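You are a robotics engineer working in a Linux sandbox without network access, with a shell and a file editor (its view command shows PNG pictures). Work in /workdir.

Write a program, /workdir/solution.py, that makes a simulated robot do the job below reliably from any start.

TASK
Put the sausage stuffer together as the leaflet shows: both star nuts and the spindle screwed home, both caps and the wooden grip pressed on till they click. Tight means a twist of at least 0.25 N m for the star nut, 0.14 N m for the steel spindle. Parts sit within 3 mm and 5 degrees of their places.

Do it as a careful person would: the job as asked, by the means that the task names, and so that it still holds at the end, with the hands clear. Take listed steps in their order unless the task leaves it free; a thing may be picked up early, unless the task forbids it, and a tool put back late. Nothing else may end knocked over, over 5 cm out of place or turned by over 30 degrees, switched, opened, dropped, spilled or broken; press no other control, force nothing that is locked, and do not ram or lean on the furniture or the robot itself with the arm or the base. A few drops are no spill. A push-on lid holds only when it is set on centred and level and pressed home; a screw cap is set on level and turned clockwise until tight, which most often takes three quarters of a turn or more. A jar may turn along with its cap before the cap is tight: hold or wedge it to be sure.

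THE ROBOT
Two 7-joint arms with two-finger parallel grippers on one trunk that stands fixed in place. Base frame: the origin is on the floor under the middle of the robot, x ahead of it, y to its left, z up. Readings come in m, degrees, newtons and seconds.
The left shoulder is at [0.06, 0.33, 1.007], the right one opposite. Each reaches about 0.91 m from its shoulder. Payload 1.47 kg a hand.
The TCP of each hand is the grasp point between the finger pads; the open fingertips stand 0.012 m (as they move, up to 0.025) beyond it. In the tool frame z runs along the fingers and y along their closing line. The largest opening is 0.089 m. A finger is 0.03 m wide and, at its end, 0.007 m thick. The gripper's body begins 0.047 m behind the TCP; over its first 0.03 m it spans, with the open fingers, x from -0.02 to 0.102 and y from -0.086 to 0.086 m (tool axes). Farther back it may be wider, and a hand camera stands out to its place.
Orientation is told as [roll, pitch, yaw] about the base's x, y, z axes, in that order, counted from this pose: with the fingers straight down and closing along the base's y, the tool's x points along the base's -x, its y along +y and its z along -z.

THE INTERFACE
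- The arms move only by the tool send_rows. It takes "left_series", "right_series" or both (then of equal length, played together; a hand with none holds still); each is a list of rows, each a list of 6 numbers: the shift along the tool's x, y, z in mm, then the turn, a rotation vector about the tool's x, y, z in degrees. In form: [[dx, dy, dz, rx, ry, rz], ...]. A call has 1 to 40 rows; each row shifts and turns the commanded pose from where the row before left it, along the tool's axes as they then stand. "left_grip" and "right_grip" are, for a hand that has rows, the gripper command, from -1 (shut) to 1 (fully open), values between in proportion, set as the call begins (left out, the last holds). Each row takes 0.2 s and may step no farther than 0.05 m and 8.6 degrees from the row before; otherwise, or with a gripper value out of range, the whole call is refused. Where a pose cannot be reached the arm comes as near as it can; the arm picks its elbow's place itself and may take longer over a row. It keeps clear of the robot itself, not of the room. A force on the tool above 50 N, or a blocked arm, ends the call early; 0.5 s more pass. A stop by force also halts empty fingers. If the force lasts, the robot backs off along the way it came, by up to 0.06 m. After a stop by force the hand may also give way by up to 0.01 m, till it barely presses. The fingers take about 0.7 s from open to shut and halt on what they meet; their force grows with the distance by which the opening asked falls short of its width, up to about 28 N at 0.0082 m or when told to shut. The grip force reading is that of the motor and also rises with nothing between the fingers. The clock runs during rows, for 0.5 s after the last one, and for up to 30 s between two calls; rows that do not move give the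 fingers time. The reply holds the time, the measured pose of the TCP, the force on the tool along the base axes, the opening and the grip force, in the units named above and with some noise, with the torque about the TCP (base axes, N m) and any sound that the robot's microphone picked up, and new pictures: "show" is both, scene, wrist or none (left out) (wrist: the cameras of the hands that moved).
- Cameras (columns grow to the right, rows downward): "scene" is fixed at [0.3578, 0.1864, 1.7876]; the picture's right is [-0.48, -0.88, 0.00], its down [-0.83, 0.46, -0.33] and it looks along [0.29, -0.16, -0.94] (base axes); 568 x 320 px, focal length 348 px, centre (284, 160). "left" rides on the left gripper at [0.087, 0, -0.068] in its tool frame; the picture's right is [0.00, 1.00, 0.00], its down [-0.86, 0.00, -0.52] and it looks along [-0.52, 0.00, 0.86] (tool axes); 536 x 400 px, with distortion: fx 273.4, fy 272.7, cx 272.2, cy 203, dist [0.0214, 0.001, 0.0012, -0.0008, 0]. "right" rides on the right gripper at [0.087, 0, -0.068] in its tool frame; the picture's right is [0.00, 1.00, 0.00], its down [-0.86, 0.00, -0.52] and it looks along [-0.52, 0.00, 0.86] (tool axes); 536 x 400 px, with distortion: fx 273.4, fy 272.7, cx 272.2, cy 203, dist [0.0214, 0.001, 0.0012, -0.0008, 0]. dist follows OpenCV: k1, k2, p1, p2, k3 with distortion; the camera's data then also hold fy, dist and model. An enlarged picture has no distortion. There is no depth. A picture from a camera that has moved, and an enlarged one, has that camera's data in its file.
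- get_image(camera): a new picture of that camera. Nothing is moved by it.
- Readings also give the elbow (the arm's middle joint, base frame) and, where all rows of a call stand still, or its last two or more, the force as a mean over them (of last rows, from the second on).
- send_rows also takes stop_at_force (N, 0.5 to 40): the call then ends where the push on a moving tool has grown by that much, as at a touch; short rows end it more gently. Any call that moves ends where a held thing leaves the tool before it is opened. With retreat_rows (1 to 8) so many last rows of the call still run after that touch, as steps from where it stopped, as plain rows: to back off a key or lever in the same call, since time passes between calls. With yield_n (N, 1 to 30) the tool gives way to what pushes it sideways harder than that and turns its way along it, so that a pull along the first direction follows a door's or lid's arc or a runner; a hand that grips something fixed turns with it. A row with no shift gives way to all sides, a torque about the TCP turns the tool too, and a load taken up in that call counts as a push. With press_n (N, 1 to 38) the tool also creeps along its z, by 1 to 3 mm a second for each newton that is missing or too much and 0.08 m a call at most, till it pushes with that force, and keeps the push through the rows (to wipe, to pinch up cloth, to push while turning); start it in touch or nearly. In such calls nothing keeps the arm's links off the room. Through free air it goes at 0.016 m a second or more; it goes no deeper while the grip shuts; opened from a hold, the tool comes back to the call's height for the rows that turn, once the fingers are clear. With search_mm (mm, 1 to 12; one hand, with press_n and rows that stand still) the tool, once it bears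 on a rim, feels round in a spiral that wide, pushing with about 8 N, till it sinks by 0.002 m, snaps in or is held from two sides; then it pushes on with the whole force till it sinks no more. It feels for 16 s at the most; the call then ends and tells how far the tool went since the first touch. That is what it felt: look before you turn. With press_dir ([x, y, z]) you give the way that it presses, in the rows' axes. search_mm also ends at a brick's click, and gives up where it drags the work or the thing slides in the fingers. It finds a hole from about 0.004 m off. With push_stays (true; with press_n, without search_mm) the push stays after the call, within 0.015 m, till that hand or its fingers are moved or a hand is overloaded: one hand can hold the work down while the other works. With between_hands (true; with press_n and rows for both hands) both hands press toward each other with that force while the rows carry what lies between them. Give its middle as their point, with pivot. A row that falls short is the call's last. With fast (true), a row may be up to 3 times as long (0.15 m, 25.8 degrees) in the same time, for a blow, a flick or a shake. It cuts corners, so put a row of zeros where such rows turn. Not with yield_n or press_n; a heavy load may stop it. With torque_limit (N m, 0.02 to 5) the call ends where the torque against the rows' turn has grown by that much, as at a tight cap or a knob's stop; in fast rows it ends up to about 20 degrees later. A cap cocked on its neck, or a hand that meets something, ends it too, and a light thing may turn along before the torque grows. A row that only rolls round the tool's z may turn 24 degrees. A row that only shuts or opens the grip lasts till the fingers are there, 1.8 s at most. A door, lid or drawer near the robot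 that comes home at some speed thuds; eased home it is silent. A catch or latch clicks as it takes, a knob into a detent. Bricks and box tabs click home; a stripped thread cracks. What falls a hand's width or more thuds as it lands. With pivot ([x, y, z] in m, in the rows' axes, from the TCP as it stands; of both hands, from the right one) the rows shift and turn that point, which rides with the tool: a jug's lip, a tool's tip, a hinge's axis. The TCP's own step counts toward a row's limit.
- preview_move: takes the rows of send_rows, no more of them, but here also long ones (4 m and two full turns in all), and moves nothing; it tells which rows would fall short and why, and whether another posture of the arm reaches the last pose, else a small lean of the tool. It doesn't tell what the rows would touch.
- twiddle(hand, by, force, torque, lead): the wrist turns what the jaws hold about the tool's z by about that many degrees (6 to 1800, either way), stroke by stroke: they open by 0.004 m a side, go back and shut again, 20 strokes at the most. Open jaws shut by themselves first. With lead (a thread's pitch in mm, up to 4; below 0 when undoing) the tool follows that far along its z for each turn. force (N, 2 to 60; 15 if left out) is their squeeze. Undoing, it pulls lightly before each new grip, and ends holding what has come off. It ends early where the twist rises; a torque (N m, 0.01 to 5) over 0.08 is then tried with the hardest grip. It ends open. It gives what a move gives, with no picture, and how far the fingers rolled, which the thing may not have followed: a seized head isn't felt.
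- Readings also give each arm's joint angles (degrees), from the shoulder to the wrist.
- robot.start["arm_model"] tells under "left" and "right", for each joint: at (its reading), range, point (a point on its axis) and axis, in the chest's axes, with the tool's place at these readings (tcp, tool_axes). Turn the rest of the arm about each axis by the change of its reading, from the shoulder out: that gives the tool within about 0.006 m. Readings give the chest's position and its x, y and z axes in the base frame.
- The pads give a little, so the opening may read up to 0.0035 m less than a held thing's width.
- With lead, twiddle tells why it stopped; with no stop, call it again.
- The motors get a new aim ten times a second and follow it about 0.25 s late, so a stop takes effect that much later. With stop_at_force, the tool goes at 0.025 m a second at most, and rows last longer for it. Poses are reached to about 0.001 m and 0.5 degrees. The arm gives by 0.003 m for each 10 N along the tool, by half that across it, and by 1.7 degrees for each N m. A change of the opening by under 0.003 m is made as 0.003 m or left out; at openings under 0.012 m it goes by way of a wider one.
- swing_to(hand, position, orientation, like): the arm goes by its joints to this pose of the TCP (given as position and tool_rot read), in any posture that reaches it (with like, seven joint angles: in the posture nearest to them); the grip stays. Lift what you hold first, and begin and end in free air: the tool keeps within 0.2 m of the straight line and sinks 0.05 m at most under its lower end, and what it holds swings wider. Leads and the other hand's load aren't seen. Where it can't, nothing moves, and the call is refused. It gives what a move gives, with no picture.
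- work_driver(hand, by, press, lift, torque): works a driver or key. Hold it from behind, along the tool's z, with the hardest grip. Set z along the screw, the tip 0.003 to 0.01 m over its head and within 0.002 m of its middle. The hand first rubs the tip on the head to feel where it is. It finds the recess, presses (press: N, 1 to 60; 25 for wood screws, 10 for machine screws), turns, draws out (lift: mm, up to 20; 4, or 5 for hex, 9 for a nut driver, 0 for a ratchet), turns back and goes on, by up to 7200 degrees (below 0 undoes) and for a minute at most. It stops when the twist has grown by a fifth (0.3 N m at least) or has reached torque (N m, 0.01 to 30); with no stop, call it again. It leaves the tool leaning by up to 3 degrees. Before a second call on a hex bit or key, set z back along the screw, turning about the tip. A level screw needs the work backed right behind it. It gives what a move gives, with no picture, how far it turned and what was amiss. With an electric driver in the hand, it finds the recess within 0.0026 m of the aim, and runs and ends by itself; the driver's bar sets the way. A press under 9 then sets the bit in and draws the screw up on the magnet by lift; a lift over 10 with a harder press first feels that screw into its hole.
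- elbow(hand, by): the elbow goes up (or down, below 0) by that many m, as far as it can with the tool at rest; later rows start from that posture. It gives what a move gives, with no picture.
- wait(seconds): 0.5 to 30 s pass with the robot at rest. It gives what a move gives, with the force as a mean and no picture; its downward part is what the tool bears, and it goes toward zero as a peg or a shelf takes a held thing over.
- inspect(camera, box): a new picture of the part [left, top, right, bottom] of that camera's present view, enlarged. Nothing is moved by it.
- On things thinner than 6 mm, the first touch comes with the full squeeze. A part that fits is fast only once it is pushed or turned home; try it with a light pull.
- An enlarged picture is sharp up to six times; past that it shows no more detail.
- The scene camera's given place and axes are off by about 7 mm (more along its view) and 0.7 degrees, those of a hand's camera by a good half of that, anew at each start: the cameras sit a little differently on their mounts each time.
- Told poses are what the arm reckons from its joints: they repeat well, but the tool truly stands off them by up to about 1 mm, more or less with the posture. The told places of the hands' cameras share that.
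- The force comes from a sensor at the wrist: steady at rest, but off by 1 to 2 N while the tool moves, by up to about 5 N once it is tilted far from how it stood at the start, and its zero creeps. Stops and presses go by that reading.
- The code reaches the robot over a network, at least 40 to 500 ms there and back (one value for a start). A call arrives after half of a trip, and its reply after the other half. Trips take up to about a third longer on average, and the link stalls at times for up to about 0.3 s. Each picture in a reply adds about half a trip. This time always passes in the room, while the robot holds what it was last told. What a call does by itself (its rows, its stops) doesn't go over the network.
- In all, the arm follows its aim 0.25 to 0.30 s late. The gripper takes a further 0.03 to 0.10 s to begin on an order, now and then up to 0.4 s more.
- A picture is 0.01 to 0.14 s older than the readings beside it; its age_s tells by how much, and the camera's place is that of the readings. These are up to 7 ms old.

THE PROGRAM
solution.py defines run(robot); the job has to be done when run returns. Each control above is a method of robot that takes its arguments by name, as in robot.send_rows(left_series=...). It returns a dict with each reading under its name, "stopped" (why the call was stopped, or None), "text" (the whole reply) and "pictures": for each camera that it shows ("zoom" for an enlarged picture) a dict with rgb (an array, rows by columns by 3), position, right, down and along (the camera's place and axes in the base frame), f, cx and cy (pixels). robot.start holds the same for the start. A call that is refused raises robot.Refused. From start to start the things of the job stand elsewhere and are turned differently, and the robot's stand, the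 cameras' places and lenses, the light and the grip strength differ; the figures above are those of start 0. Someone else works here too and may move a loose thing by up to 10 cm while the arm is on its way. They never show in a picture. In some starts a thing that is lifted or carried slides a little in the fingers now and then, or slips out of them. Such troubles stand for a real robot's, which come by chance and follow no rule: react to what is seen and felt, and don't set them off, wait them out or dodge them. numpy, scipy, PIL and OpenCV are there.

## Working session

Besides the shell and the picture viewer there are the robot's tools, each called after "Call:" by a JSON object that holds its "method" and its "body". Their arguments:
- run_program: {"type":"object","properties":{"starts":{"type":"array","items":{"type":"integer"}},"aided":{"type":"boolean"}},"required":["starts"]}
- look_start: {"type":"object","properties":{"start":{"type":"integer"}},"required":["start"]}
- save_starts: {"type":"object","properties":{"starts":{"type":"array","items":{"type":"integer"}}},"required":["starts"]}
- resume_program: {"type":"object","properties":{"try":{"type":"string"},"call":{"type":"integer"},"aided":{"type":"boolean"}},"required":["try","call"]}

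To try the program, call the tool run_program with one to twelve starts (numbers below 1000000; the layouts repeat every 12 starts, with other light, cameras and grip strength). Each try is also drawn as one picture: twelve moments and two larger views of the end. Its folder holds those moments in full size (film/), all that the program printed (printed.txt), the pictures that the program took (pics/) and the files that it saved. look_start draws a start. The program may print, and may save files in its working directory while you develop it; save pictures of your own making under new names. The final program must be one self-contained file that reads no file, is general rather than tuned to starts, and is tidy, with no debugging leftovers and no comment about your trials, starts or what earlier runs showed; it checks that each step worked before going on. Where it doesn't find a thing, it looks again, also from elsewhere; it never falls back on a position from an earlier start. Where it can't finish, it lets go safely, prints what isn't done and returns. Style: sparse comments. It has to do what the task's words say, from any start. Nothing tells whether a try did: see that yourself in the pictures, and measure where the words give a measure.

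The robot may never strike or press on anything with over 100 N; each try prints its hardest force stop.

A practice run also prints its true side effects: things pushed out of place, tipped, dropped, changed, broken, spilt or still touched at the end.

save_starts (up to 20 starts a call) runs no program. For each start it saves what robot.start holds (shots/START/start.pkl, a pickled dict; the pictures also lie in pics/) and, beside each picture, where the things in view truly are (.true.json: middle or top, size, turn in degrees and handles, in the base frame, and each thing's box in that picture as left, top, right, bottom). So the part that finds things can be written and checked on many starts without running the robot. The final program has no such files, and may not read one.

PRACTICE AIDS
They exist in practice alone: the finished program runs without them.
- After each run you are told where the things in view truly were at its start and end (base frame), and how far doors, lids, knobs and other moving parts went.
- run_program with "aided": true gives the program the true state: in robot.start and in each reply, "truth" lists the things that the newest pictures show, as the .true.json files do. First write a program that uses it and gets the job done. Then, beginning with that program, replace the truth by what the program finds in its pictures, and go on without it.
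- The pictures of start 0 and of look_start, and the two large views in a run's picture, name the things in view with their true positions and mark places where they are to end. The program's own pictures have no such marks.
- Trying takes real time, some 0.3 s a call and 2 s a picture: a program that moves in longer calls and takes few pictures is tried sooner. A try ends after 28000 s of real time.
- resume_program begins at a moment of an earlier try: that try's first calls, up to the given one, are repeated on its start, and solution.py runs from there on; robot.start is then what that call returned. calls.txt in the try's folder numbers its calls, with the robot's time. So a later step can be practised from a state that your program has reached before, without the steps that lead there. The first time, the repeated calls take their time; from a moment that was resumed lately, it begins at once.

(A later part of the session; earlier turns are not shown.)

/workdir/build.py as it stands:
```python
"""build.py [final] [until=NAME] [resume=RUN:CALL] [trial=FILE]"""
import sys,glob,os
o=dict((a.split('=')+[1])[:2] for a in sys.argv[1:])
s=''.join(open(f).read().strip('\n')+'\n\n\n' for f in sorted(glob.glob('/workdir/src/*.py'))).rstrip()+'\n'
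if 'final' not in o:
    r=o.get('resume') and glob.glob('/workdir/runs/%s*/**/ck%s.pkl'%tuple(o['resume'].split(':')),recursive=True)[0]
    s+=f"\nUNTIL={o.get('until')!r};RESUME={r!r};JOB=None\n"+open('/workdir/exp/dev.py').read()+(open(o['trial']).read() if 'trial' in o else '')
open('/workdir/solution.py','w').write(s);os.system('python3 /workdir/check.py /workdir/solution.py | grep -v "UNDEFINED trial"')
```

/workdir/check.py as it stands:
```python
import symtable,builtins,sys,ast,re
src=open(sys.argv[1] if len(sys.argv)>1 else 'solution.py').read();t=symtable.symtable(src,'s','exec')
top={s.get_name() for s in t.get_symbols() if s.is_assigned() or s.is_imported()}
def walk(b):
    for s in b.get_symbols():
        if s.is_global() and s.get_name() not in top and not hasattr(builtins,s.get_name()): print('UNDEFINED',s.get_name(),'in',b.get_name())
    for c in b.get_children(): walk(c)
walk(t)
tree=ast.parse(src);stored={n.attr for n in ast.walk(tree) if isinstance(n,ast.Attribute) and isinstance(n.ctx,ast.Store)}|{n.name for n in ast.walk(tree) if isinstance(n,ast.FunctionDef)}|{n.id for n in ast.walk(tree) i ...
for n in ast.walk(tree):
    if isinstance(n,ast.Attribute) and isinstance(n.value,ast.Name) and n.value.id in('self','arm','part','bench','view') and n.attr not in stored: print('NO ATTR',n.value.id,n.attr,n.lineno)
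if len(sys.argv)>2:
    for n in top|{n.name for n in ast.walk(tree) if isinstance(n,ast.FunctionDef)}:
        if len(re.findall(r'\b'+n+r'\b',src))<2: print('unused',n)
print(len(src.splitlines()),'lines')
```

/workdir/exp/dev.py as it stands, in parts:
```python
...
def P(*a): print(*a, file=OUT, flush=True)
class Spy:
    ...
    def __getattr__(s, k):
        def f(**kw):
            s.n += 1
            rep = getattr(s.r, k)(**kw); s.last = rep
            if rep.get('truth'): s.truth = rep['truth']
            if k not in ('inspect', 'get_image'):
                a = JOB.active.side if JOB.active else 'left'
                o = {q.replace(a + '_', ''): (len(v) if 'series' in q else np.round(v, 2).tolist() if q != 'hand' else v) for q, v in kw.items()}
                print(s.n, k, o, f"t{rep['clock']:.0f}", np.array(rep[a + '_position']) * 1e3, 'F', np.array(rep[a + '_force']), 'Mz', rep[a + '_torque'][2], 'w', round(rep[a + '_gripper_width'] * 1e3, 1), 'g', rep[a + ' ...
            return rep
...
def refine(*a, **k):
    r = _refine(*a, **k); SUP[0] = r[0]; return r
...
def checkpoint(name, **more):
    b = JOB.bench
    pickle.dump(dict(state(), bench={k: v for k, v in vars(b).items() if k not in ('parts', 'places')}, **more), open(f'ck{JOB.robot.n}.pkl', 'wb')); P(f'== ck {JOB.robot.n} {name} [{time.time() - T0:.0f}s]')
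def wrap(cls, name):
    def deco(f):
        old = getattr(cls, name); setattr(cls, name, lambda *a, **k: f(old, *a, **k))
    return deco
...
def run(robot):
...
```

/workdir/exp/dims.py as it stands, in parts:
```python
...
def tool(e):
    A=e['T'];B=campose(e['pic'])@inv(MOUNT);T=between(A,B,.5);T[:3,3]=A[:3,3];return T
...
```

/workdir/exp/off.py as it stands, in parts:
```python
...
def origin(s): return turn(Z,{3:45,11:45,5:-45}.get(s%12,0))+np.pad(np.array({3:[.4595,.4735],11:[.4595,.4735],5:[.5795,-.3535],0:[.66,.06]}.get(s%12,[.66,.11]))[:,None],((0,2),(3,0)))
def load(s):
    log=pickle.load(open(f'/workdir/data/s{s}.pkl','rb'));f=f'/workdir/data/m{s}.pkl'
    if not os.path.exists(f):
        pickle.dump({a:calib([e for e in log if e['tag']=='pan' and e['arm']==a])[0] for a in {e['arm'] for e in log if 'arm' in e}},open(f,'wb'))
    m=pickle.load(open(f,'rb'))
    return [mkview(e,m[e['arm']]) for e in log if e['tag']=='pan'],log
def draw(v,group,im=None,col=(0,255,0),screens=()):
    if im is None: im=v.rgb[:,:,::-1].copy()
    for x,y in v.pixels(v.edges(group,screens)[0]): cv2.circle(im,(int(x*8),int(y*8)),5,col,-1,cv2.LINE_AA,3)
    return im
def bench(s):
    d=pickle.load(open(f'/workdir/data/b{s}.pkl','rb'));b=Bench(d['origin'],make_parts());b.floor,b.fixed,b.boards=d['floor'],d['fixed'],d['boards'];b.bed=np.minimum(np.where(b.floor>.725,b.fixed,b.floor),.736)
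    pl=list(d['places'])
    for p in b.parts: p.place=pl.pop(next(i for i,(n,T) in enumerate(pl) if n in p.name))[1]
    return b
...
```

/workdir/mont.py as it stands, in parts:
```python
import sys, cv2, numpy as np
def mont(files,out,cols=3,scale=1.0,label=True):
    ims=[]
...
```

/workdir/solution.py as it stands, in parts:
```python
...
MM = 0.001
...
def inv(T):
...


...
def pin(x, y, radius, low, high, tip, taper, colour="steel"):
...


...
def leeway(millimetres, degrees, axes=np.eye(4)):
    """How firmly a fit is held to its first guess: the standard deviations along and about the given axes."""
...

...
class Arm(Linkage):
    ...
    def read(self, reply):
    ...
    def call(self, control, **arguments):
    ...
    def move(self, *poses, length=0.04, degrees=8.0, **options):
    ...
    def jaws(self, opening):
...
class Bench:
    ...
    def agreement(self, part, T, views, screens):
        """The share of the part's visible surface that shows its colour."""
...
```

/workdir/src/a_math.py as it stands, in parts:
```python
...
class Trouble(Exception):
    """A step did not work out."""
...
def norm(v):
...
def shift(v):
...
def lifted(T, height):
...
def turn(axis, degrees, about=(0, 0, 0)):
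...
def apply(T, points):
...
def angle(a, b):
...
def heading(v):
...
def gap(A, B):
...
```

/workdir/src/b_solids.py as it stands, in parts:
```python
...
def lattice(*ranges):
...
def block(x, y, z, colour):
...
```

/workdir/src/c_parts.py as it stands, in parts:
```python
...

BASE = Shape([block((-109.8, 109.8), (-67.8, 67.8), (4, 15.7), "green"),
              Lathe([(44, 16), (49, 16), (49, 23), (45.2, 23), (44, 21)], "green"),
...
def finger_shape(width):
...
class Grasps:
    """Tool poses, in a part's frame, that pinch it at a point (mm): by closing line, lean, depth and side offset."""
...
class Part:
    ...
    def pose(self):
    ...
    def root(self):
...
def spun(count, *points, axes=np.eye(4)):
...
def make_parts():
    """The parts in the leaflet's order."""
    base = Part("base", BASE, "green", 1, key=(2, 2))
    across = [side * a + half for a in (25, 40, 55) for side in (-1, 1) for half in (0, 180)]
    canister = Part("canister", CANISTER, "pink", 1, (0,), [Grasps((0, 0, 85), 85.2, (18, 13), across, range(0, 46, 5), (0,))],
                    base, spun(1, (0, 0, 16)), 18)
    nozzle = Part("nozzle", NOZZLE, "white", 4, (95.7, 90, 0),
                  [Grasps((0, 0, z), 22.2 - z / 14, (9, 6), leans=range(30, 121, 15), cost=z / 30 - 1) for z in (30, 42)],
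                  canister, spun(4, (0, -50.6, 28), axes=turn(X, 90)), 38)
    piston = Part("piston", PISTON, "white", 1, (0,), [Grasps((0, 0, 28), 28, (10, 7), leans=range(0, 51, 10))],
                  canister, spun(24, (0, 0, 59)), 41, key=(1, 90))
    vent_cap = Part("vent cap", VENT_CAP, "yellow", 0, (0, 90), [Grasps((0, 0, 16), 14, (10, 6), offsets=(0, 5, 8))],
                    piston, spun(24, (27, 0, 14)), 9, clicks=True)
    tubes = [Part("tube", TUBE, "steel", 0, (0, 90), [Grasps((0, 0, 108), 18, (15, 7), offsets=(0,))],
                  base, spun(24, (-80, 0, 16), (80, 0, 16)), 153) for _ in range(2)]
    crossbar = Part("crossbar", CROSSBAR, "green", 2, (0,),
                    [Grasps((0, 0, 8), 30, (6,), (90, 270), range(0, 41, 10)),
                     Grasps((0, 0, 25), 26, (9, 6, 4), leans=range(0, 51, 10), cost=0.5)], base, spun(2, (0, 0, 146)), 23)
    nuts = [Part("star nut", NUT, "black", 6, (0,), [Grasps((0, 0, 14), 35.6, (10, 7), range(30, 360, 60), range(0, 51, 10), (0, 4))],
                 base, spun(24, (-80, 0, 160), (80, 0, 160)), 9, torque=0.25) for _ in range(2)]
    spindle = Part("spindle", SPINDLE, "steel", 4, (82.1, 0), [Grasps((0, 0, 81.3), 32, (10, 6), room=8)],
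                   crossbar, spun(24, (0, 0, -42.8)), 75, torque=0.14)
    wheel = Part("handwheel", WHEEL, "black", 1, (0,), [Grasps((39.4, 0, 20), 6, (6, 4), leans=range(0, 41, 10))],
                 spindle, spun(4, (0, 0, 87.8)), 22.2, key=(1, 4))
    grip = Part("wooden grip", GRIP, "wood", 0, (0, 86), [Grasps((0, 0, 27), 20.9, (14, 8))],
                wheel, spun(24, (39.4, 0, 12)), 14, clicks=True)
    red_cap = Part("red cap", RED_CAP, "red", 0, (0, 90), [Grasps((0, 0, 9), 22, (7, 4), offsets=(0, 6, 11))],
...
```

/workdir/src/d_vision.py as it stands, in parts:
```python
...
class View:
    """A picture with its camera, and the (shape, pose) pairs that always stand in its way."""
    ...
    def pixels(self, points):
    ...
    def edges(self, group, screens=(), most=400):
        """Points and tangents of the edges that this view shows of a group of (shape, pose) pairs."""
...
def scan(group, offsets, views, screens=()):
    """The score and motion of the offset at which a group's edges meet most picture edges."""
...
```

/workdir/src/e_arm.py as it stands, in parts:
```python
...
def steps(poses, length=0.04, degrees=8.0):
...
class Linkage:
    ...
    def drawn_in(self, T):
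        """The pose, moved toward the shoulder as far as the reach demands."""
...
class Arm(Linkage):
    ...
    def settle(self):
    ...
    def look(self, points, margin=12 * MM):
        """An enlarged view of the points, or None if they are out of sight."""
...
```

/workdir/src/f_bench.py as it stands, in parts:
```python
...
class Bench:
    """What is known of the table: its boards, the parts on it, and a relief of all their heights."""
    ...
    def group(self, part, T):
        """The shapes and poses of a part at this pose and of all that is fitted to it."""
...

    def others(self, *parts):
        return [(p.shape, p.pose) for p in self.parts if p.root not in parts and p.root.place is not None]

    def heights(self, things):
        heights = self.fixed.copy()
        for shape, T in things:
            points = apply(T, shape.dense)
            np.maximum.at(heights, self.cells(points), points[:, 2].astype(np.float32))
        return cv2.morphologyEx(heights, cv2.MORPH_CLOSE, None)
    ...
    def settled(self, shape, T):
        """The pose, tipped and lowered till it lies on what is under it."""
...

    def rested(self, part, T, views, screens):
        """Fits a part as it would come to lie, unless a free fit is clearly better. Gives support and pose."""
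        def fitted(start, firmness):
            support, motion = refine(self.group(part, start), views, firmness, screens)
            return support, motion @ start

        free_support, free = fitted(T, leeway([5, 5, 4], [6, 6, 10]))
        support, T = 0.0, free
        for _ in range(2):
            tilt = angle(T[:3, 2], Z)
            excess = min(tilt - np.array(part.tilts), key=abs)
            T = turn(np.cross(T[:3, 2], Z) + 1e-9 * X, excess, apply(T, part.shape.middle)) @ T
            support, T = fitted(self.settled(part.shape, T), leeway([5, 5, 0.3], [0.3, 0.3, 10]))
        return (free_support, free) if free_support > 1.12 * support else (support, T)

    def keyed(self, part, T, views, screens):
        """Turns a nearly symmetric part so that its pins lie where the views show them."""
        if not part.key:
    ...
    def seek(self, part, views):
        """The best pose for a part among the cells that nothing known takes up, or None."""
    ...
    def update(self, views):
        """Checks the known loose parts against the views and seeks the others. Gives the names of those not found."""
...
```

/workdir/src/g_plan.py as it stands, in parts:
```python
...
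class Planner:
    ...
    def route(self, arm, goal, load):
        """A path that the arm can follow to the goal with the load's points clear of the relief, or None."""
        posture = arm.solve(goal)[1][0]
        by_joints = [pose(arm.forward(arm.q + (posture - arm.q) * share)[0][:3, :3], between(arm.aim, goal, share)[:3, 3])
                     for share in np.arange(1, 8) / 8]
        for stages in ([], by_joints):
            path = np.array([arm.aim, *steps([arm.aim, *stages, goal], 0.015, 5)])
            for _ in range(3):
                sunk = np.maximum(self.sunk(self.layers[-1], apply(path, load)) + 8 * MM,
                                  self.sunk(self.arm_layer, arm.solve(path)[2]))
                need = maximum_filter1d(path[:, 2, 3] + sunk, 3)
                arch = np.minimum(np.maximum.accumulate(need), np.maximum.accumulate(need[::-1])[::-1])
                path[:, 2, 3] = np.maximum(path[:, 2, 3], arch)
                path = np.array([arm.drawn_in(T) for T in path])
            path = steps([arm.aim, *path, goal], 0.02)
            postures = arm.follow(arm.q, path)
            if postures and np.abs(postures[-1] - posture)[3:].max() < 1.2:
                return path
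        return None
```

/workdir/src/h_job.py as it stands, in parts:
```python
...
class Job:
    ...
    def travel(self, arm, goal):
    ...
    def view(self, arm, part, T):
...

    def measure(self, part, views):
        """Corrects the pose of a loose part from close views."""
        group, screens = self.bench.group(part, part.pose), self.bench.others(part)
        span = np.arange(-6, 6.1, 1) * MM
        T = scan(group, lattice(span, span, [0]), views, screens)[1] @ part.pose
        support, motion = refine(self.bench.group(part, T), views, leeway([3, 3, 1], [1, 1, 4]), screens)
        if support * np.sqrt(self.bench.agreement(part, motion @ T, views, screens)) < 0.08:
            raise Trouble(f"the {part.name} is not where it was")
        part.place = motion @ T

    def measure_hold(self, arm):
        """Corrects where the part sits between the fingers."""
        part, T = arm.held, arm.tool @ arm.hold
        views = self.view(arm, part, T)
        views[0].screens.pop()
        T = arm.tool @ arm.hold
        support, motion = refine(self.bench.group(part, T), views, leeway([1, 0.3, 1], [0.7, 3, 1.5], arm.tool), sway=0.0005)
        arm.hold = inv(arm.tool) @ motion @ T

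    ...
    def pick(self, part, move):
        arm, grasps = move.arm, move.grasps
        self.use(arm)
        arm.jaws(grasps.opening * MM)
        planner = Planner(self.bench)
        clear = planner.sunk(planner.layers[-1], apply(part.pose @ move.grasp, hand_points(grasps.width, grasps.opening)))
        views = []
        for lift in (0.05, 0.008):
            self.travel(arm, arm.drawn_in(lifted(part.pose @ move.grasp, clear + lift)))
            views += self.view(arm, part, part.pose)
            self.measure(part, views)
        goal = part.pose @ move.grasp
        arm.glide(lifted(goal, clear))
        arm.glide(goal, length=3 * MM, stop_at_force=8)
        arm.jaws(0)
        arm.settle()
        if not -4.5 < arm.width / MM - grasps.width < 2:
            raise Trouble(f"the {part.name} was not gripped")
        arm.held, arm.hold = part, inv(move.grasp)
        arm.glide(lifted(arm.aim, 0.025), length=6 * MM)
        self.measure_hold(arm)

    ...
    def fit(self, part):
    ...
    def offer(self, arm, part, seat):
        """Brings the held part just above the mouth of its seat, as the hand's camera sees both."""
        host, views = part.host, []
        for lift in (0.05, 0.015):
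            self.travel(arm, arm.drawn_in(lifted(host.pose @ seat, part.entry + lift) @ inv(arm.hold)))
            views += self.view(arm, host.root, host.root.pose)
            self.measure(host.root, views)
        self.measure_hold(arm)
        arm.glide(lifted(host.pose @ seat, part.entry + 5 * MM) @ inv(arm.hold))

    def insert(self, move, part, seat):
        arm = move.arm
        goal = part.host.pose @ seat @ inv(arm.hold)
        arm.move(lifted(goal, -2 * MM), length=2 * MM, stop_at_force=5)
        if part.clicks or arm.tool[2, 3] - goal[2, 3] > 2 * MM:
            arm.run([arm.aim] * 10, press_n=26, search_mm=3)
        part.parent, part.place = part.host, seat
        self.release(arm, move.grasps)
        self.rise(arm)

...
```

View /workdir/runs/013_start4/film.png

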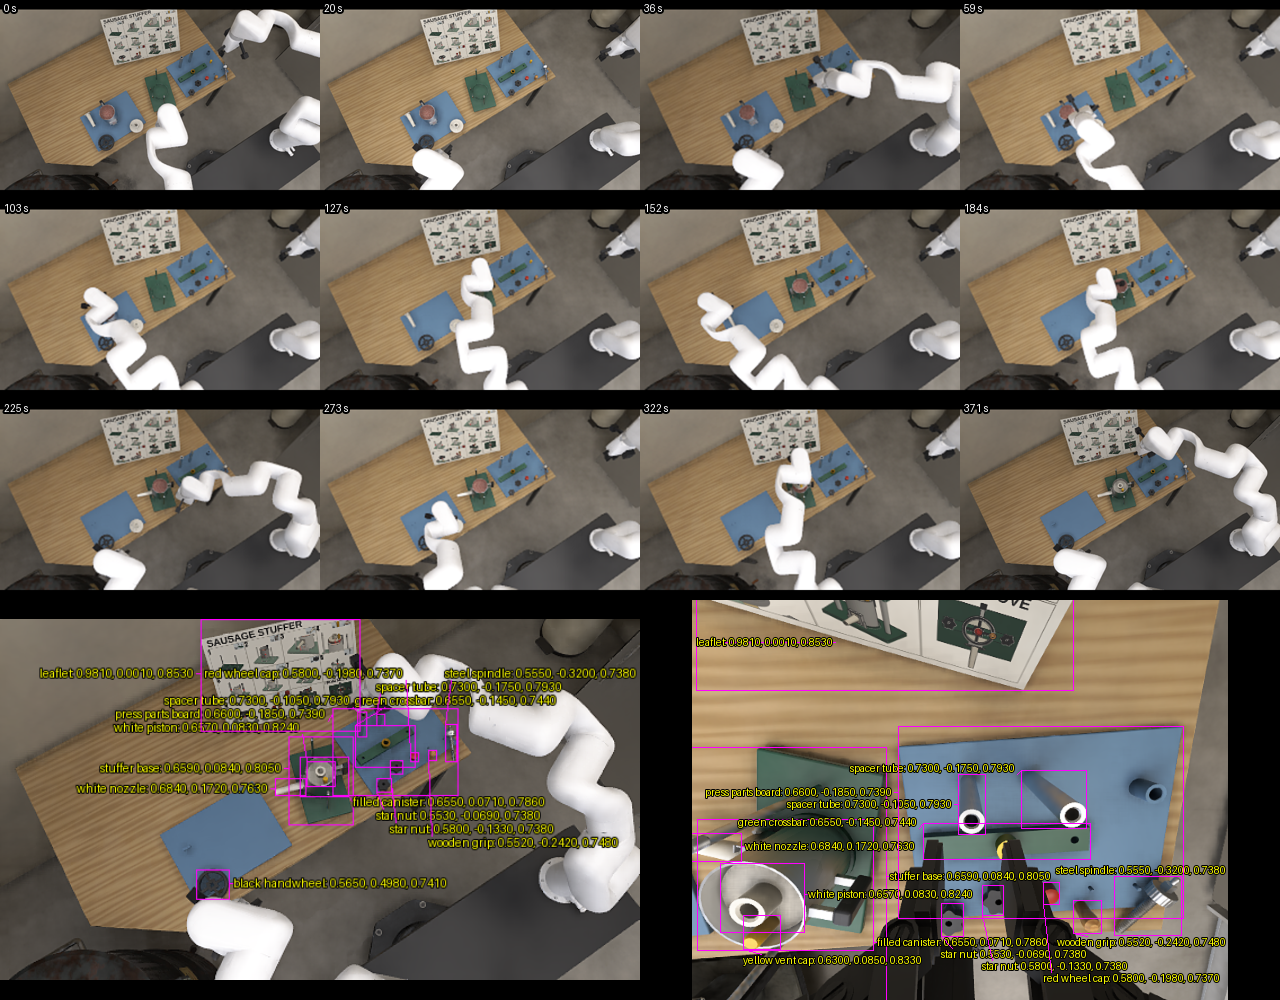

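```bash
cd /workdir && sed -i "s/if not q.startswith(('left_', 'right_', 'chest'))/if not q.startswith(('left', 'right', 'chest', 'stopped'))/; s/rep\['stopped'\] or ''/(rep['stopped'] or '').split(';')[0].replace('stopped in ', '').replace('the force on the tool changed by as much as was asked', 'TOUCH')/" exp/dev.py; sed -n '26,41p' runs/013_start4/raw.txt | cut -c1-135; python3 - <<'E'
import pickle
E
ls runs/013_start4/film runs/013_start4/pics | tr '\n' ' ' | cut -c1-900; head -5 runs/013_start4/calls.txt; sed -n '68,71p' runs/013_start4/calls.txt | cut -c1-200
```

```text
53 send_rows {'series': 1} t105 [685.4 405.5 844.6] F [0.2 0.2 0. ] Mz 0.0 w 88.8 g 0.0  {"left joints allow a turn about the tool's z 
54 send_rows {'series': 13, 'stop_at_force': 8} t108 [685.6 405.1 807.9] F [0.  0.  0.1] Mz 0.01 w 88.8 g 0.0  {"left joints allow a tu
55 send_rows {'series': 1, 'grip': -1.0} t110 [685.4 405.4 808. ] F [-1.9  0.3  1.9] Mz 0.03 w 84.9 g 23.9  {"left joints allow a turn 
56 wait {'seconds': 0.5} t111 [685.4 405.4 808. ] F [-1.3  0.7  0.6] Mz 0.02 w 84.9 g 23.7  
57 send_rows {'series': 5} t113 [685.1 405.8 833.3] F [ 0.   0.  -6.2] Mz 0.01 w 84.9 g 23.8  {"left joints allow a turn about the tool
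58 wait {'seconds': 0.5} t114 [685.1 405.7 833. ] F [ 0.1  0.1 -6. ] Mz 0.0 w 84.9 g 23.4  
60 send_rows {'series': 24} t120 [657.3  83.2 878.9] F [ 0.  -0.2 -5.9] Mz -0.01 w 84.9 g 24.0  {"left joints allow a turn about the to
61 wait {'seconds': 0.5} t121 [657.3  83.3 878.7] F [ 0.1 -0.2 -6.1] Mz 0.0 w 84.9 g 24.2  
63 send_rows {'series': 5} t123 [658.3  83.5 844.9] F [ 0.   0.  -5.8] Mz 0.0 w 84.9 g 23.4  {"left joints allow a turn about the tool'
64 wait {'seconds': 0.5} t124 [658.3  83.6 844.9] F [ 0.  -0.1 -6. ] Mz 0.01 w 84.9 g 24.0  
66 wait {'seconds': 0.5} t125 [658.3  83.6 844.9] F [ 0.  -0.1 -6. ] Mz 0.01 w 84.9 g 23.6  
68 send_rows {'series': 1} t127 [658.5  83.7 836. ] F [-0.1 -0.3 -6.3] Mz 0.0 w 84.9 g 24.4  {"left joints allow a turn about the tool'
69 send_rows {'series': 13, 'stop_at_force': 5} t130 [658.7  83.9 816.1] F [-0.2 -0.4 -4.9] Mz 0.01 w 84.9 g 23.2 stopped in row 13 (le
70 send_rows {'series': 10, 'press_n': 26, 'search_mm': 3} t140 [657.8  83.7 799.6] F [ 1.8 -1.5 -3.6] Mz 0.03 w 84.3 g 23.0 stopped in
71 send_rows {'series': 1, 'grip': 1.0} t141 [658.2  83.7 799.5] F [ 0.  -0.2  0.1] Mz 0.0 w 88.8 g 0.1  {"left joints allow a turn abo
72 send_rows {'series': 8} t143 [658.5  83.9 871.5] F [ 0.   0.  -0.3] Mz 0.0 w 88.8 g 0.1  {"left joints allow a turn about the tool's
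runs/013_start4/film: 00_0s.png 01_20s.png 02_36s.png 03_59s.png 04_103s.png 05_127s.png 06_152s.png 07_184s.png 08_225s.png 09_273s.png 10_322s.png 11_371s.png  runs/013_start4/pics: 000_left.json 000_left.png 000_right.json 000_right.png 000_scene.json 000_scene.png 010_scene.json 010_scene.png 014_zoom.json 014_zoom.png 015_zoom.json 015_zoom.png 016_zoom.json 016_zoom.png 017_zoom.json 017_zoom.png 021_zoom.json 021_zoom.png 022_zoom.json 022_zoom.png 023_zoom.json 023_zoom.png 024_zoom.json 024_zoom.png 028_zoom.json 028_zoom.png 029_zoom.json 029_zoom.png 030_zoom.json 030_zoom.png 031_zoom.json 031_zoom.png 037_zoom.json 037_zoom.png 038_zoom.json 038_zoom.png 039_zoom.json 039_zoom.png 040_zoom.json 040_zoom.png 044_zoom.json 044_zoom.png 045_zoom.json 045_zoom.png 046_zoom.json 046_zoom.png 047_zoom.json 047_zoom.png 051_zoom.json 051_zoom.png 052_zoom.json 052_zoom.png 053_zoom
1 1.6 s send_rows
2 2.6 s send_rows
3 3.6 s send_rows
4 7.4 s swing_to
5 8.7 s send_rows
68 126.7 s send_rows
69 130.0 s send_rows
70 139.9 s send_rows
71 140.9 s send_rows
```

```bash
cd /workdir
cat > ed.py <<'E'
def sub(f,*pairs):
    f='/workdir/'+f;s=open(f).read()
    for a,b in zip(pairs[::2],pairs[1::2]):
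        assert s.count(a)==1,(s.count(a),a)
        s=s.replace(a,b)
    open(f,'w').write(s)
def method(f,text):
    """replaces (or appends before marker) the def with the same name"""
    import re
    f='/workdir/'+f;s=open(f).read();text=text.strip('\n')+'\n';ind,name=re.match(r'( *)def (\w+)',text).groups()
    m=re.search(r'^%sdef %s\(.*?\n(?=\n+ {0,%d}\S|\n*\Z)'%(ind,name,len(ind)),s,re.S|re.M);assert m,name
    open(f,'w').write(s[:m.start()]+text+s[m.end():])
E
python3 - <<'E'
from ed import *
sub('src/c_parts.py','spun(24, (0, 0, 59)), 41','spun(24, (0, 0, 70)), 30')
sub('src/h_job.py','support * np.sqrt(self.bench.agreement(part, motion @ T, views, screens)) < 0.08','support < 0.2',
'leeway([3, 3, 1], [1, 1, 4])','leeway([3, 3, 0.3], [0.05, 0.05, 4])',
'''        if part.clicks or arm.tool[2, 3] - goal[2, 3] > 2 * MM:
            arm.run([arm.aim] * 10, press_n=26, search_mm=3)
''','''        if arm.tool[2, 3] - goal[2, 3] > 5 * MM:
            arm.run([arm.aim] * 10, press_n=8, search_mm=3)
''')
E
cat > exp/tr1.py <<'E'
@wrap(Job,'insert')
def _(old,j,m,part,seat):
    if part.name!='star nut': return old(j,m,part,seat)
    checkpoint('insert ' + part.name, insert=(part.grasps.index(m.grasps), m.grasp, seat))
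    a=m.arm;goal=part.host.pose@seat@inv(a.hold)
    a.move(goal,length=MM,stop_at_force=4);P('touch',(a.tool-goal)[:3,3]*1e3)
    for k in range(4):
        r=a.call('twiddle',by=360,force=15,torque=0.3,lead=1.25);P((a.tool-goal)[:3,3]*1e3,[l for l in r['text'].splitlines() if not l.startswith(('left_','right_','chest'))])
        a.jaws(0);j.view(a,part,a.tool@a.hold);P(a.width,[u for u in j.robot.truth if 'nut' in u['name'] and u['centre'][2]>.8])
        if r['stopped']: break
    raise SystemError
E
python3 build.py resume=013:176 trial=exp/tr1.py
```

```text
1461 lines
```

Call:
{"method": "resume_program", "body": {"try": "013_start4", "call": 176, "aided": true}}

```text
start 4: the program ran to its end; ended at 533 s after 93 calls; force stops 0; side effects: stuffer nut is still touched; picture: runs/014_start4/film.png
truly, at the start (base frame, m): stuffer base middle [0.659, 0.084, 0.805], turned 164.0 degrees; filled canister middle [0.697, 0.405, 0.778], turned -90.0 degrees; white nozzle middle [0.72, 0.51, 0.745], turned -90.0 degrees; white piston middle [0.555, 0.307, 0.746], turned 51.0 degrees; green crossbar middle [0.655, -0.145, 0.744], turned -90.0 degrees; spacer tube middle [0.73, -0.105, 0.793], turned -90.0 degrees; spacer tube middle [0.73, -0.175, 0.793], turned -90.0 degrees; black handwheel middle [0.565, 0.498, 0.741], turned 92.0 degrees; star nut middle [0.553, -0.069, 0.738], turned 55.0 degrees; star nut middle [0.58, -0.133, 0.738], turned -90.0 degrees; yellow vent cap middle [0.655, -0.28, 0.741], turned 102.0 degrees; steel spindle middle [0.555, -0.32, 0.738], turned 67.0 degrees; red wheel cap middle [0.58, -0.198, 0.737], turned -90.0 degrees; wooden grip middle [0.552, -0.242, 0.748], turned -39.0 degrees; press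 parts board middle [0.66, -0.185, 0.739], turned -90.0 degrees; canister board middle [0.66, 0.405, 0.728], turned -90.0 degrees
truly, at the end (base frame, m): stuffer base middle [0.659, 0.084, 0.805], turned 164.0 degrees; filled canister middle [0.655, 0.071, 0.786], turned 163.0 degrees; white nozzle middle [0.685, 0.172, 0.763], turned 163.0 degrees; white piston middle [0.657, 0.083, 0.824], turned 176.0 degrees; green crossbar middle [0.724, 0.0, 0.796], turned -20.0 degrees; spacer tube middle [0.615, 0.014, 0.743], turned -168.0 degrees; spacer tube middle [0.785, -0.085, 0.735], turned -86.0 degrees; black handwheel middle [0.565, 0.498, 0.741], turned 92.0 degrees; star nut middle [0.553, -0.069, 0.738], turned 55.0 degrees; star nut middle [0.58, -0.134, 0.738], turned -90.0 degrees; yellow vent cap middle [0.63, 0.085, 0.833], turned -120.0 degrees; steel spindle middle [0.554, -0.32, 0.739], turned 67.0 degrees; red wheel cap middle [0.58, -0.198, 0.737], turned -90.0 degrees; wooden grip middle [0.552, -0.242, 0.748], turned -39.0 degrees; press parts board middle [0.66, -0.185, 0.739], turned -90.0 degrees; leaflet middle [0.982, 0.0, 0.853], turned -108.0 degrees
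```

```bash
cd /workdir && cat > lg.sh <<'E'
#!/bin/bash
# lg.sh [run-prefix] : out.txt (without see/hold lines unless V=1) and contact calls
for d in $(ls -d /workdir/runs/${1:-$(ls /workdir/runs | tail -1 | cut -c1-3)}*); do echo "## $(basename $d)"
if [ -n "$V" ]; then cat $d/out.txt; else grep -v '^  see\|^  hold' $d/out.txt; fi
[ -n "$R" ] && grep "$R" $d/raw.txt | sed "s/send_rows //; s/'//g; s/stop_at_force/saf/; s/ (left hand)//; s/ (right hand)//" | cut -c1-330
done; true
E
chmod +x lg.sh; V=1 R="force': [345]\|press\|twiddle" ./lg.sh
```

```text
## 014_start4
== ck 176 fit tube [212s]
 pick tube right cost 1.8 tilt 15 call 176
  see tube r1 0.77 [ 0.1 -0.6 -0.1] err [-0.1 -0.6 -0.2] tilt 0.2/0 yaw 11.7/-90
  see tube r2 0.76 [-0.  -0.  -0.2] err [-0.1 -0.6 -0.4] tilt 0.2/0 yaw 12.8/-90
  hold r3 0.76 w18.0 [0.4 0.2 1. ] [-0.2  0.  -0.3] err [ 0.5 -1.1 -0.5] tilt 0.2/0 yaw 13.0/-90
  see base r4 0.38 [-0.8 -2.2  0. ] err [-2.5 -2.8 -1.2] tilt 0.9/0 yaw 163.5/164
  see base r5 0.33 [-1.3 -5.   0.1] err [-3.7 -7.9 -1.1] tilt 0.8/0 yaw 163.6/164
  hold r6 0.68 w18.0 [-0.  -0.1  0.1] [0.1 0.  0.1] err [ 0.7 -0.3 -1.1] tilt 0.7/1 yaw 73.5/-29
== ck 200 insert tube [244s]
== ck 204 fit tube [269s]
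 pick tube right cost 2.1 tilt 30 call 204
  see tube r7 0.71 [ 0.3  0.4 -0. ] err [-0.2  0.2 -0. ] tilt 0.1/0 yaw 0.4/-90
  see tube r8 0.69 [ 0.  -0.1 -0.1] err [-0.2  0.1 -0.1] tilt 0.2/0 yaw 0.1/-90
  hold r9 0.67 w16.8 [ 1.1  0.1 -0.2] [-0.1  1.1 -0.3] err [ 0.  -0.7 -1.6] tilt 1.0/1 yaw 0.5/-99
  see base r10 0.24 [-2.2  2.2  0. ] err [-5.9 -5.7 -1.1] tilt 0.8/0 yaw 163.1/164
  see base r11 0.28 [-0.3 -1.4  0. ] err [-6.2 -7.1 -1.1] tilt 0.8/0 yaw 162.2/164
  hold r12 0.80 w16.8 [ 0.4  0.  -0.4] [ 0. -0.  0.] err [ 0.5 -0.5 -0.9] tilt 0.9/1 yaw -16.6/-116
== ck 227 insert tube [299s]
== ck 231 fit crossbar [334s]
 pick crossbar right cost 1.1 tilt 10 call 231
  see crossbar r13 0.70 [ 0.2 -0.4 -0.2] err [-0.5 -0.3 -0.3] tilt 0.2/0 yaw 89.8/-90
  see crossbar r14 0.75 [-0.  -0.1 -0.3] err [-0.5 -0.4 -0.6] tilt 0.1/0 yaw 89.8/-90
  hold r15 0.81 w25.5 [-0.4  0.1  0.6] [ 0.1 -0.   0.2] err [-0.6 -0.5 -1.1] tilt 0.2/0 yaw 89.8/-90
  see base r16 0.30 [-2.2 -3.8 -0. ] err [ -8.2 -11.   -1.1] tilt 0.7/0 yaw 161.3/164
  see base r17 0.31 [-0.   0.3  0.1] err [ -8.1 -10.7  -1.1] tilt 0.6/0 yaw 161.3/164
  hold r18 0.77 w25.5 [0.  0.  0.1] [ 0.  -0.1  0.1] err [-0.3 -0.8 -0.9] tilt 0.8/1 yaw 161.3/-18
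== ck 254 insert crossbar [361s]
== ck 258 fit star nut [375s]
 pick star nut right cost 0.0 tilt 0 call 258
  see star nut r19 0.60 [ 0.4 -0.5 -0.2] err [-0.3 -0.3 -0.2] tilt 0.0/0 yaw 30.0/-90
  see star nut r20 0.54 [-0.  -0.2 -0.4] err [-0.4 -0.5 -0.5] tilt 0.1/0 yaw 30.1/-90
                                                                 ~^^^^^^^^^^^^^^
  File "solution.py", line 1423, in _
    P(' pick', part.name, m.arm.side, f'cost {m.cost:.1f} tilt {angle((part.pose @ m.grasp)[:3, 2], -Z):.0f} call {j.robot.n}'); return old(j, part, m)
                                                                                                                                        ~~~^^^^^^^^^^^^
  File "solution.py", line 1275, in pick
    raise Trouble(f"the {part.name} was not gripped")
<run_path>.Trouble: the star nut was not gripped

end call 269 [386s]
201 {series: 40, saf: 5} t398 [ 575.7   95.7 1013.7] F [ 0.9  0.  -0.8] Mz -0.01 w 18.0 g 24.1 row 5: TOUCH 
202 {series: 10, press_n: 8, search_mm: 3} t415 [ 575.9   96.6 1011.4] F [ 0.7 -0.8  6.1] Mz -0.02 w 16.8 g 24.1  {the right tool went since the first touch: [-0.0007, 0.0, -0.0026]}
228 {series: 40, saf: 5} t453 [ 724.6   49.7 1002.8] F [ 0.5  0.3 -0.5] Mz -0.05 w 16.8 g 24.5 row 6: TOUCH 
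229 {series: 10, press_n: 8, search_mm: 3} t470 [ 727.8   53.3 1001. ] F [-1.5  0.2  6.5] Mz -0.09 w 16.8 g 23.7  {the right tool went since the first touch: [0.0013, 0.0023, -0.0019]}
255 {series: 16, saf: 5} t507 [648.3  71.6 931.6] F [ 0.4  0.  -2.3] Mz -0.02 w 25.5 g 24.0 row 5: TOUCH 
256 {series: 10, press_n: 8, search_mm: 3} t514 [649.6  67.8 924. ] F [ 0.6 -1.  -1. ] Mz 0.01 w 25.2 g 24.0 row 10: it sank and bears again, or is held from two sides {the right tool went since the first touch: [0.001, -0.0043, -0.0075]}
```

```bash
cd /workdir && cat >> exp/off.py <<'E'
def rec(run,n):
    """recorded measurement: bench (state before), part, views, record"""
    f=glob.glob(f'/workdir/runs/{run}*/r{n:03d}_*.pkl')[0] if isinstance(n,int) else n
    d=pickle.load(open(f,'rb'));cks=glob.glob(os.path.dirname(f)+'/ck*.pkl');s=int(os.path.dirname(f).split('start')[1])
    parts=PARTS;ck=pickle.load(open(cks[0],'rb'))['bench'] if cks else dict(origin=origin(s))
    b=Bench(ck['origin'],parts);vars(b).update(ck)
    for p,(fitted,T) in zip(parts,d['before']['places']): p.parent,p.place=p.host if fitted else None,T
    a=[x for x in d['before']['arms'] if x[0]==d['before']['active']][0];d['held']=a[5] and parts[a[5]];d['hold']=a[6]
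    vs=[View(pic,cam,[(finger_shape(round(w/MM/.4)*.4),T)]+(b.group(d['held'],T@a[6]) if a[5] and 'hold' not in f else [])) for pic,cam,T,w in d['views']]
    return b,parts[d['part']],vs,d
PARTS=make_parts()
E
python3 - <<'E'
exec(open('exp/off.py').read())
ims=[]
for run,n in (('014',5),('013',6)):
    b,p,vs,d=rec(run,n)
    for v in vs:
        im=draw(v,b.group(p,p.pose));ims.append(draw(v,b.group(p,d['after']['places'][0][1]),im,(0,0,255)));print(v.f)
cv2.imwrite('v/a.png',np.vstack([np.hstack(ims[:2]),np.hstack(ims[2:])]))
E
```

```text
566.0
510.2
281.2
281.1
```

View /workdir/v/a.png

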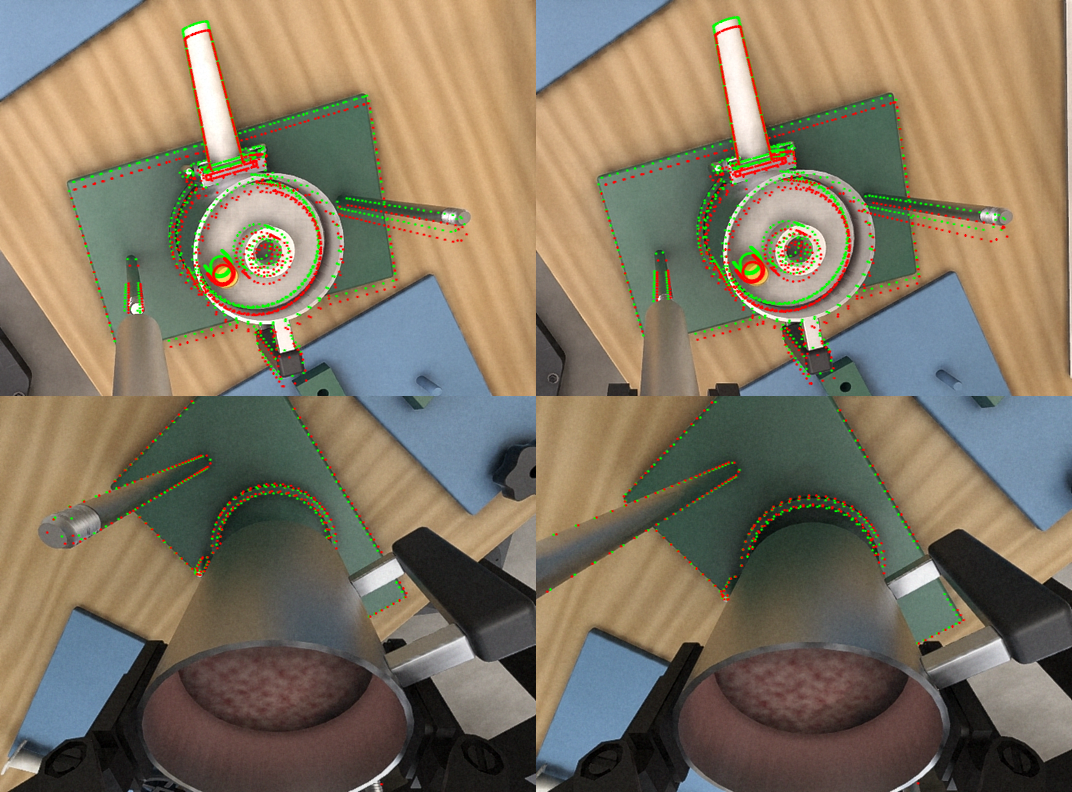

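```bash
cd /workdir && tail -4 runs/014*/raw.txt | cut -c1-150; python3 - <<'E'
from ed import *
sub('src/c_parts.py','(4, 15.7), "green"),','(4, 15.7), "green"), block((-90, 90), (-50, 50), (0, 4), "green"),')
exec(open('exp/off.py').read())
b,p,vs,d=rec('013',1)
for q in b.parts: q.place=None
T=b.seek(b.parts[0],vs);print(T[:3,3]*1e3,angle(T[:3,2],Z),heading(T[:3,0]))
for run,n in (('013',6),('013',12),('013',28),('014',5),('014',11)):
    b,p,vs,d=rec(run,n);p.place=T;scr=[(q.shape,q.pose) for q in b.parts if q.root is not d['held'] and q is not p and not (q.parent and q.name=='tube')]
    for L in (leeway([3,3,.3],[.05,.05,4]),leeway([3,3,3],[3,3,4])):
        s,m=refine([(p.shape,T)],vs,L,scr);Q=m@T;print(run,n,f'{s:.2f}',Q[:3,3]*1e3,f'{angle(Q[:3,2],Z):.2f} {heading(Q[:3,0]):.2f}',end=' | ')
    print()
E
```

```text
266 send_rows {'series': 1} t528 [ 580.3 -133.4  774.1] F [ 0.1 -0.5 -0.6] Mz 0.01 w 45.6 g 0.0  
267 send_rows {'series': 7, 'stop_at_force': 8} t530 [ 580.6 -133.5  754.6] F [ 0.4 -0.4 -0.9] Mz 0.01 w 45.6 g 0.0  
268 send_rows {'series': 1, 'grip': -1.0} t531 [ 580.6 -133.5  754.9] F [ 0.3 -0.5 -0.7] Mz 0.01 w 39.9 g 23.9  
269 wait {'seconds': 0.5} t532 [ 580.6 -133.5  754.9] F [ 0.1 -0.4 -0.5] Mz 0.01 w 39.9 g 23.7  
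[658.13  83.37 719.73] 0.30334851154373427 163.56189667311347
013 6 0.62 [658.56  83.49 719.53] 0.31 163.71 | 013 6 0.62 [658.59  83.64 718.67] 0.36 163.67 | 
013 12 0.68 [659.1   83.55 719.25] 0.30 163.73 | 013 12 0.76 [659.22  83.91 717.98] 0.32 163.71 | 
013 28 0.60 [658.34  83.01 719.6 ] 0.30 163.74 | 013 28 0.61 [658.35  83.02 718.99] 0.31 163.68 | 
014 5 0.65 [657.87  83.18 719.52] 0.33 163.55 | 014 5 0.69 [657.79  83.27 718.46] 0.53 163.54 | 
014 11 0.67 [658.34  83.37 719.6 ] 0.28 163.59 | 014 11 0.68 [658.41  83.41 718.93] 0.08 163.58 | 
```

```bash
cd /workdir && python3 - <<'E'
exec(open('exp/off.py').read())
T=shift([.6586,.0836,.72])@turn(Z,163.7);ims=[]
for run,n in (('013',6),('013',12),('013',28),('014',5),('014',11)):
    b,p,vs,d=rec(run,n);p.place=T;scr=[(q.shape,q.pose) for q in b.parts if q.root is not d['held'] and q is not p and not (q.parent and q.name=='tube')]
    for L in (leeway([3,3,3],[3,3,4]),leeway([3,3,3],[.01,.01,4])):
        s,m=refine([(p.shape,T)],vs,L,scr);Q=m@T;print(run,n,f'{s:.2f}',Q[:3,3]*1e3,np.degrees(Q[:2,2]),f'{heading(Q[:3,0]):.2f}',end=' | ')
    print(vs[0].eye-T[:3,3])
    if n in(12,5): ims.append(cv2.resize(vs[0].rgb[:,:,::-1],None,fx=1.5,fy=1.5,interpolation=cv2.INTER_CUBIC));[cv2.circle(ims[-1],(int((x+.17)*12),int((y+.17)*12)),4,(0,0,255),-1,cv2.LINE_AA,3) for x,y in vs[0].pixels(vs[0].edges([(p.shape,Q)],scr,700)[0])]
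cv2.imwrite('v/a.png',np.hstack(ims))
E
```

```text
013 6 0.62 [658.59  83.65 718.67] [ 0.26 -0.25] 163.67 | 013 6 0.58 [658.78  83.46 718.8 ] [ 0. -0.] 163.62 | [ 0.05 -0.07  0.23]
013 12 0.76 [659.21  83.92 717.99] [ 0.07 -0.31] 163.70 | 013 12 0.74 [658.98  83.65 718.26] [-0. -0.] 163.68 | [-0.   -0.01  0.22]
013 28 0.61 [658.33  83.01 718.99] [0.31 0.02] 163.68 | 013 28 0.59 [658.52  83.02 718.7 ] [0. 0.] 163.63 | [ 0.09 -0.    0.28]
014 5 0.68 [657.78  83.29 718.48] [ 0.47 -0.25] 163.55 | 014 5 0.65 [658.07  83.12 717.7 ] [ 0. -0.] 163.63 | [-0.05  0.08  0.44]
014 11 0.68 [658.42  83.42 718.97] [ 0.01 -0.08] 163.58 | 014 11 0.67 [658.43  83.37 719.01] [ 0. -0.] 163.61 | [0.1  0.   0.44]
```

View /workdir/v/a.png

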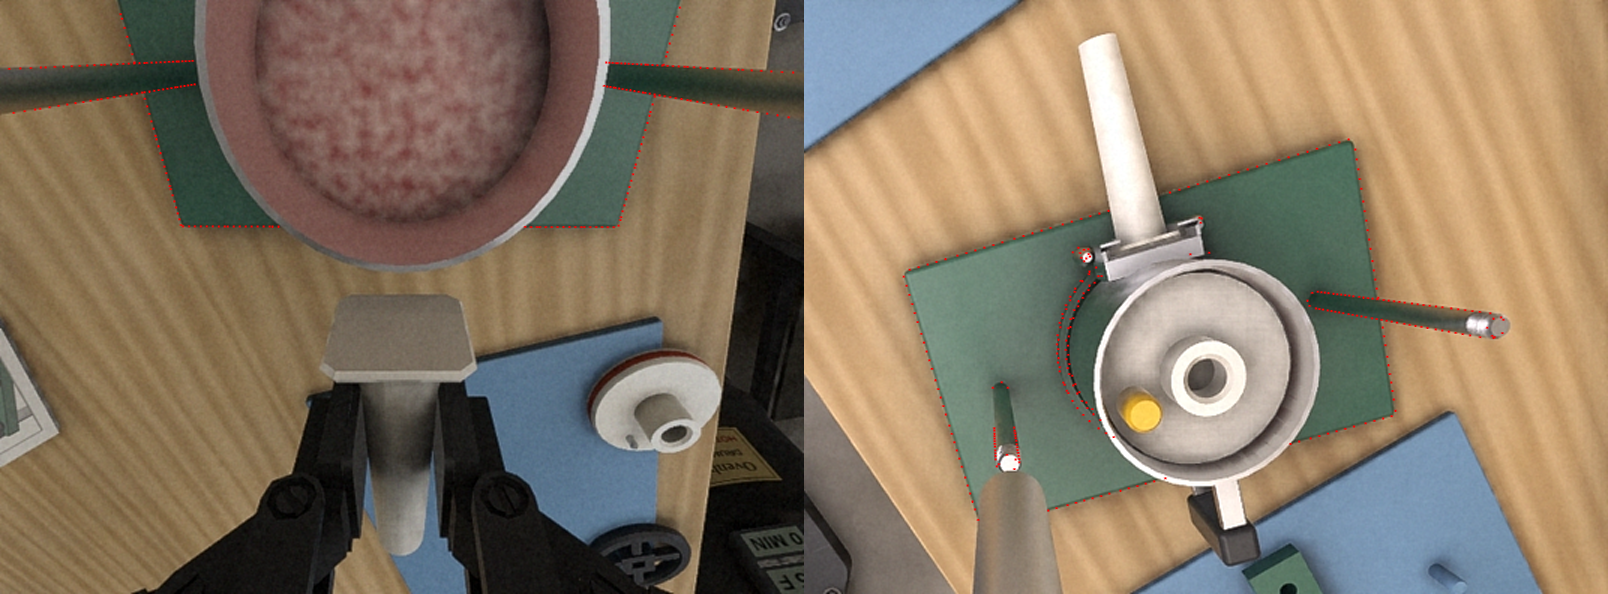

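```bash
cd /workdir && python3 - <<'E'
from ed import *
method('src/f_bench.py','''
    def rested(self, part, T, views, screens):
        """Fits a part as it would come to lie, unless a free fit is clearly better. Gives support and pose."""
        def fitted(start, firmness):
            support, motion = refine([(part.shape, start)], views, firmness, screens + self.group(part, start)[1:])
            return support, motion @ start

        free_support, free = fitted(T, leeway([5, 5, 4], [6, 6, 10]))
        support, T = 0.0, free
        for _ in range(2):
            tilt = angle(T[:3, 2], Z)
            excess = min(tilt - np.array(part.tilts), key=abs)
            T = turn(np.cross(T[:3, 2], Z) + 1e-9 * X, excess, apply(T, part.shape.middle)) @ T
            support, T = fitted(self.settled(part.shape, T), leeway([5, 5, 0.3], [0.05, 0.05, 10]))
        leaning = angle(free[:3, 2], T[:3, 2]) > 2 or gap(free, T)[1] > 5
        return (free_support, free) if leaning and free_support > 1.12 * support else (support, T)
''')
method('src/f_bench.py','''
    def others(self, *parts):
        """The shapes and poses of all but these parts and what is fitted to them."""
        def apart(part):
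            return part not in parts and (apart(part.parent) if part.parent else part.place is not None)

        return [(part.shape, part.pose) for part in self.parts if apart(part)]
''')
sub('src/g_plan.py','steps([arm.aim, *path, goal], 0.02)','steps([arm.aim, *path], 0.02)','to the goal with the load\'s points clear of the relief, or None','to the goal, or to above it, with the load\'s points in the clear')
method('src/h_job.py','''
    def measure(self, part, views):
        """Corrects the pose of a part from close views."""
        screens, T = self.bench.others(part, self.active.held), part.pose
        span = np.arange(-6, 6.1, 1) * MM
        starts = T, scan([(part.shape, T)], lattice(span, span, [0]), views, screens + self.bench.group(part, T)[1:])[1] @ T
        if part.parent:
            screens += self.bench.group(part, T)[1:]
            fits = [refine([(part.shape, T)], views, leeway([1, 1, 0.3], [0.05, 0.05, 3]), screens) for T in starts]
            fits = [(support, motion @ T) for (support, motion), T in zip(fits, starts)]
        else:
            fits = [self.bench.rested(part, T, views, screens) for T in starts]
        support, T = max(fits, key=lambda fit: fit[0])
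        if support < 0.25:
            raise Trouble(f"the {part.name} is not where it was")
        part.place = inv(part.parent.pose) @ T if part.parent else T
''')
method('src/h_job.py','''
    def view(self, arm, points):
        arm.settle()
        view = arm.look(points)
        return [view] if view else []

    def approach(self, arm, part, goal):
        """Comes to hover over a tool pose given in a part's frame, and measures the part from two sides on the way."""
        views = []
        for lift, aside in ((0.04, 0.045), (0, 0)):
            T = lifted(part.pose @ goal, lift)
            self.travel(arm, T @ shift(Y * aside * np.sign(T[:3, 1] @ (arm.aim - T)[:3, 3])))
            near = part.shape.cloud[norm((part.shape.cloud - goal[:3, 3])[:, :2]) < (1 if aside else 0.06)]
            views += self.view(arm, apply(part.pose, near if len(near) else part.shape.cloud))
            self.measure(part, views)
''')
sub('src/h_job.py','''        views = []
        for lift in (0.05, 0.008):
            self.travel(arm, arm.drawn_in(lifted(part.pose @ move.grasp, clear + lift)))
            views += self.view(arm, part, part.pose)
            self.measure(part, views)
''','''        self.approach(arm, part, inv(part.pose) @ lifted(part.pose @ move.grasp, clear))
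''','''        host, views = part.host, []
        for lift in (0.05, 0.015):
            self.travel(arm, arm.drawn_in(lifted(host.pose @ seat, part.entry + lift) @ inv(arm.hold)))
            views += self.view(arm, host.root, host.root.pose)
            self.measure(host.root, views)
''','''        host = part.host
        self.approach(arm, host, lifted(seat, part.entry + 0.015) @ inv(arm.hold))
''','views = self.view(arm, part, T)','views = self.view(arm, apply(T, part.shape.cloud))')
sub('src/c_parts.py','Grasps((0, 0, 14), 35.6, (10, 7), range(30, 360, 60), range(0, 51, 10), (0, 4))','Grasps((0, 0, 14), 40, (10, 7), leans=range(0, 51, 10), room=4)')
E
python3 build.py resume=013:176 trial=exp/tr1.py
```

```text
1475 lines
```

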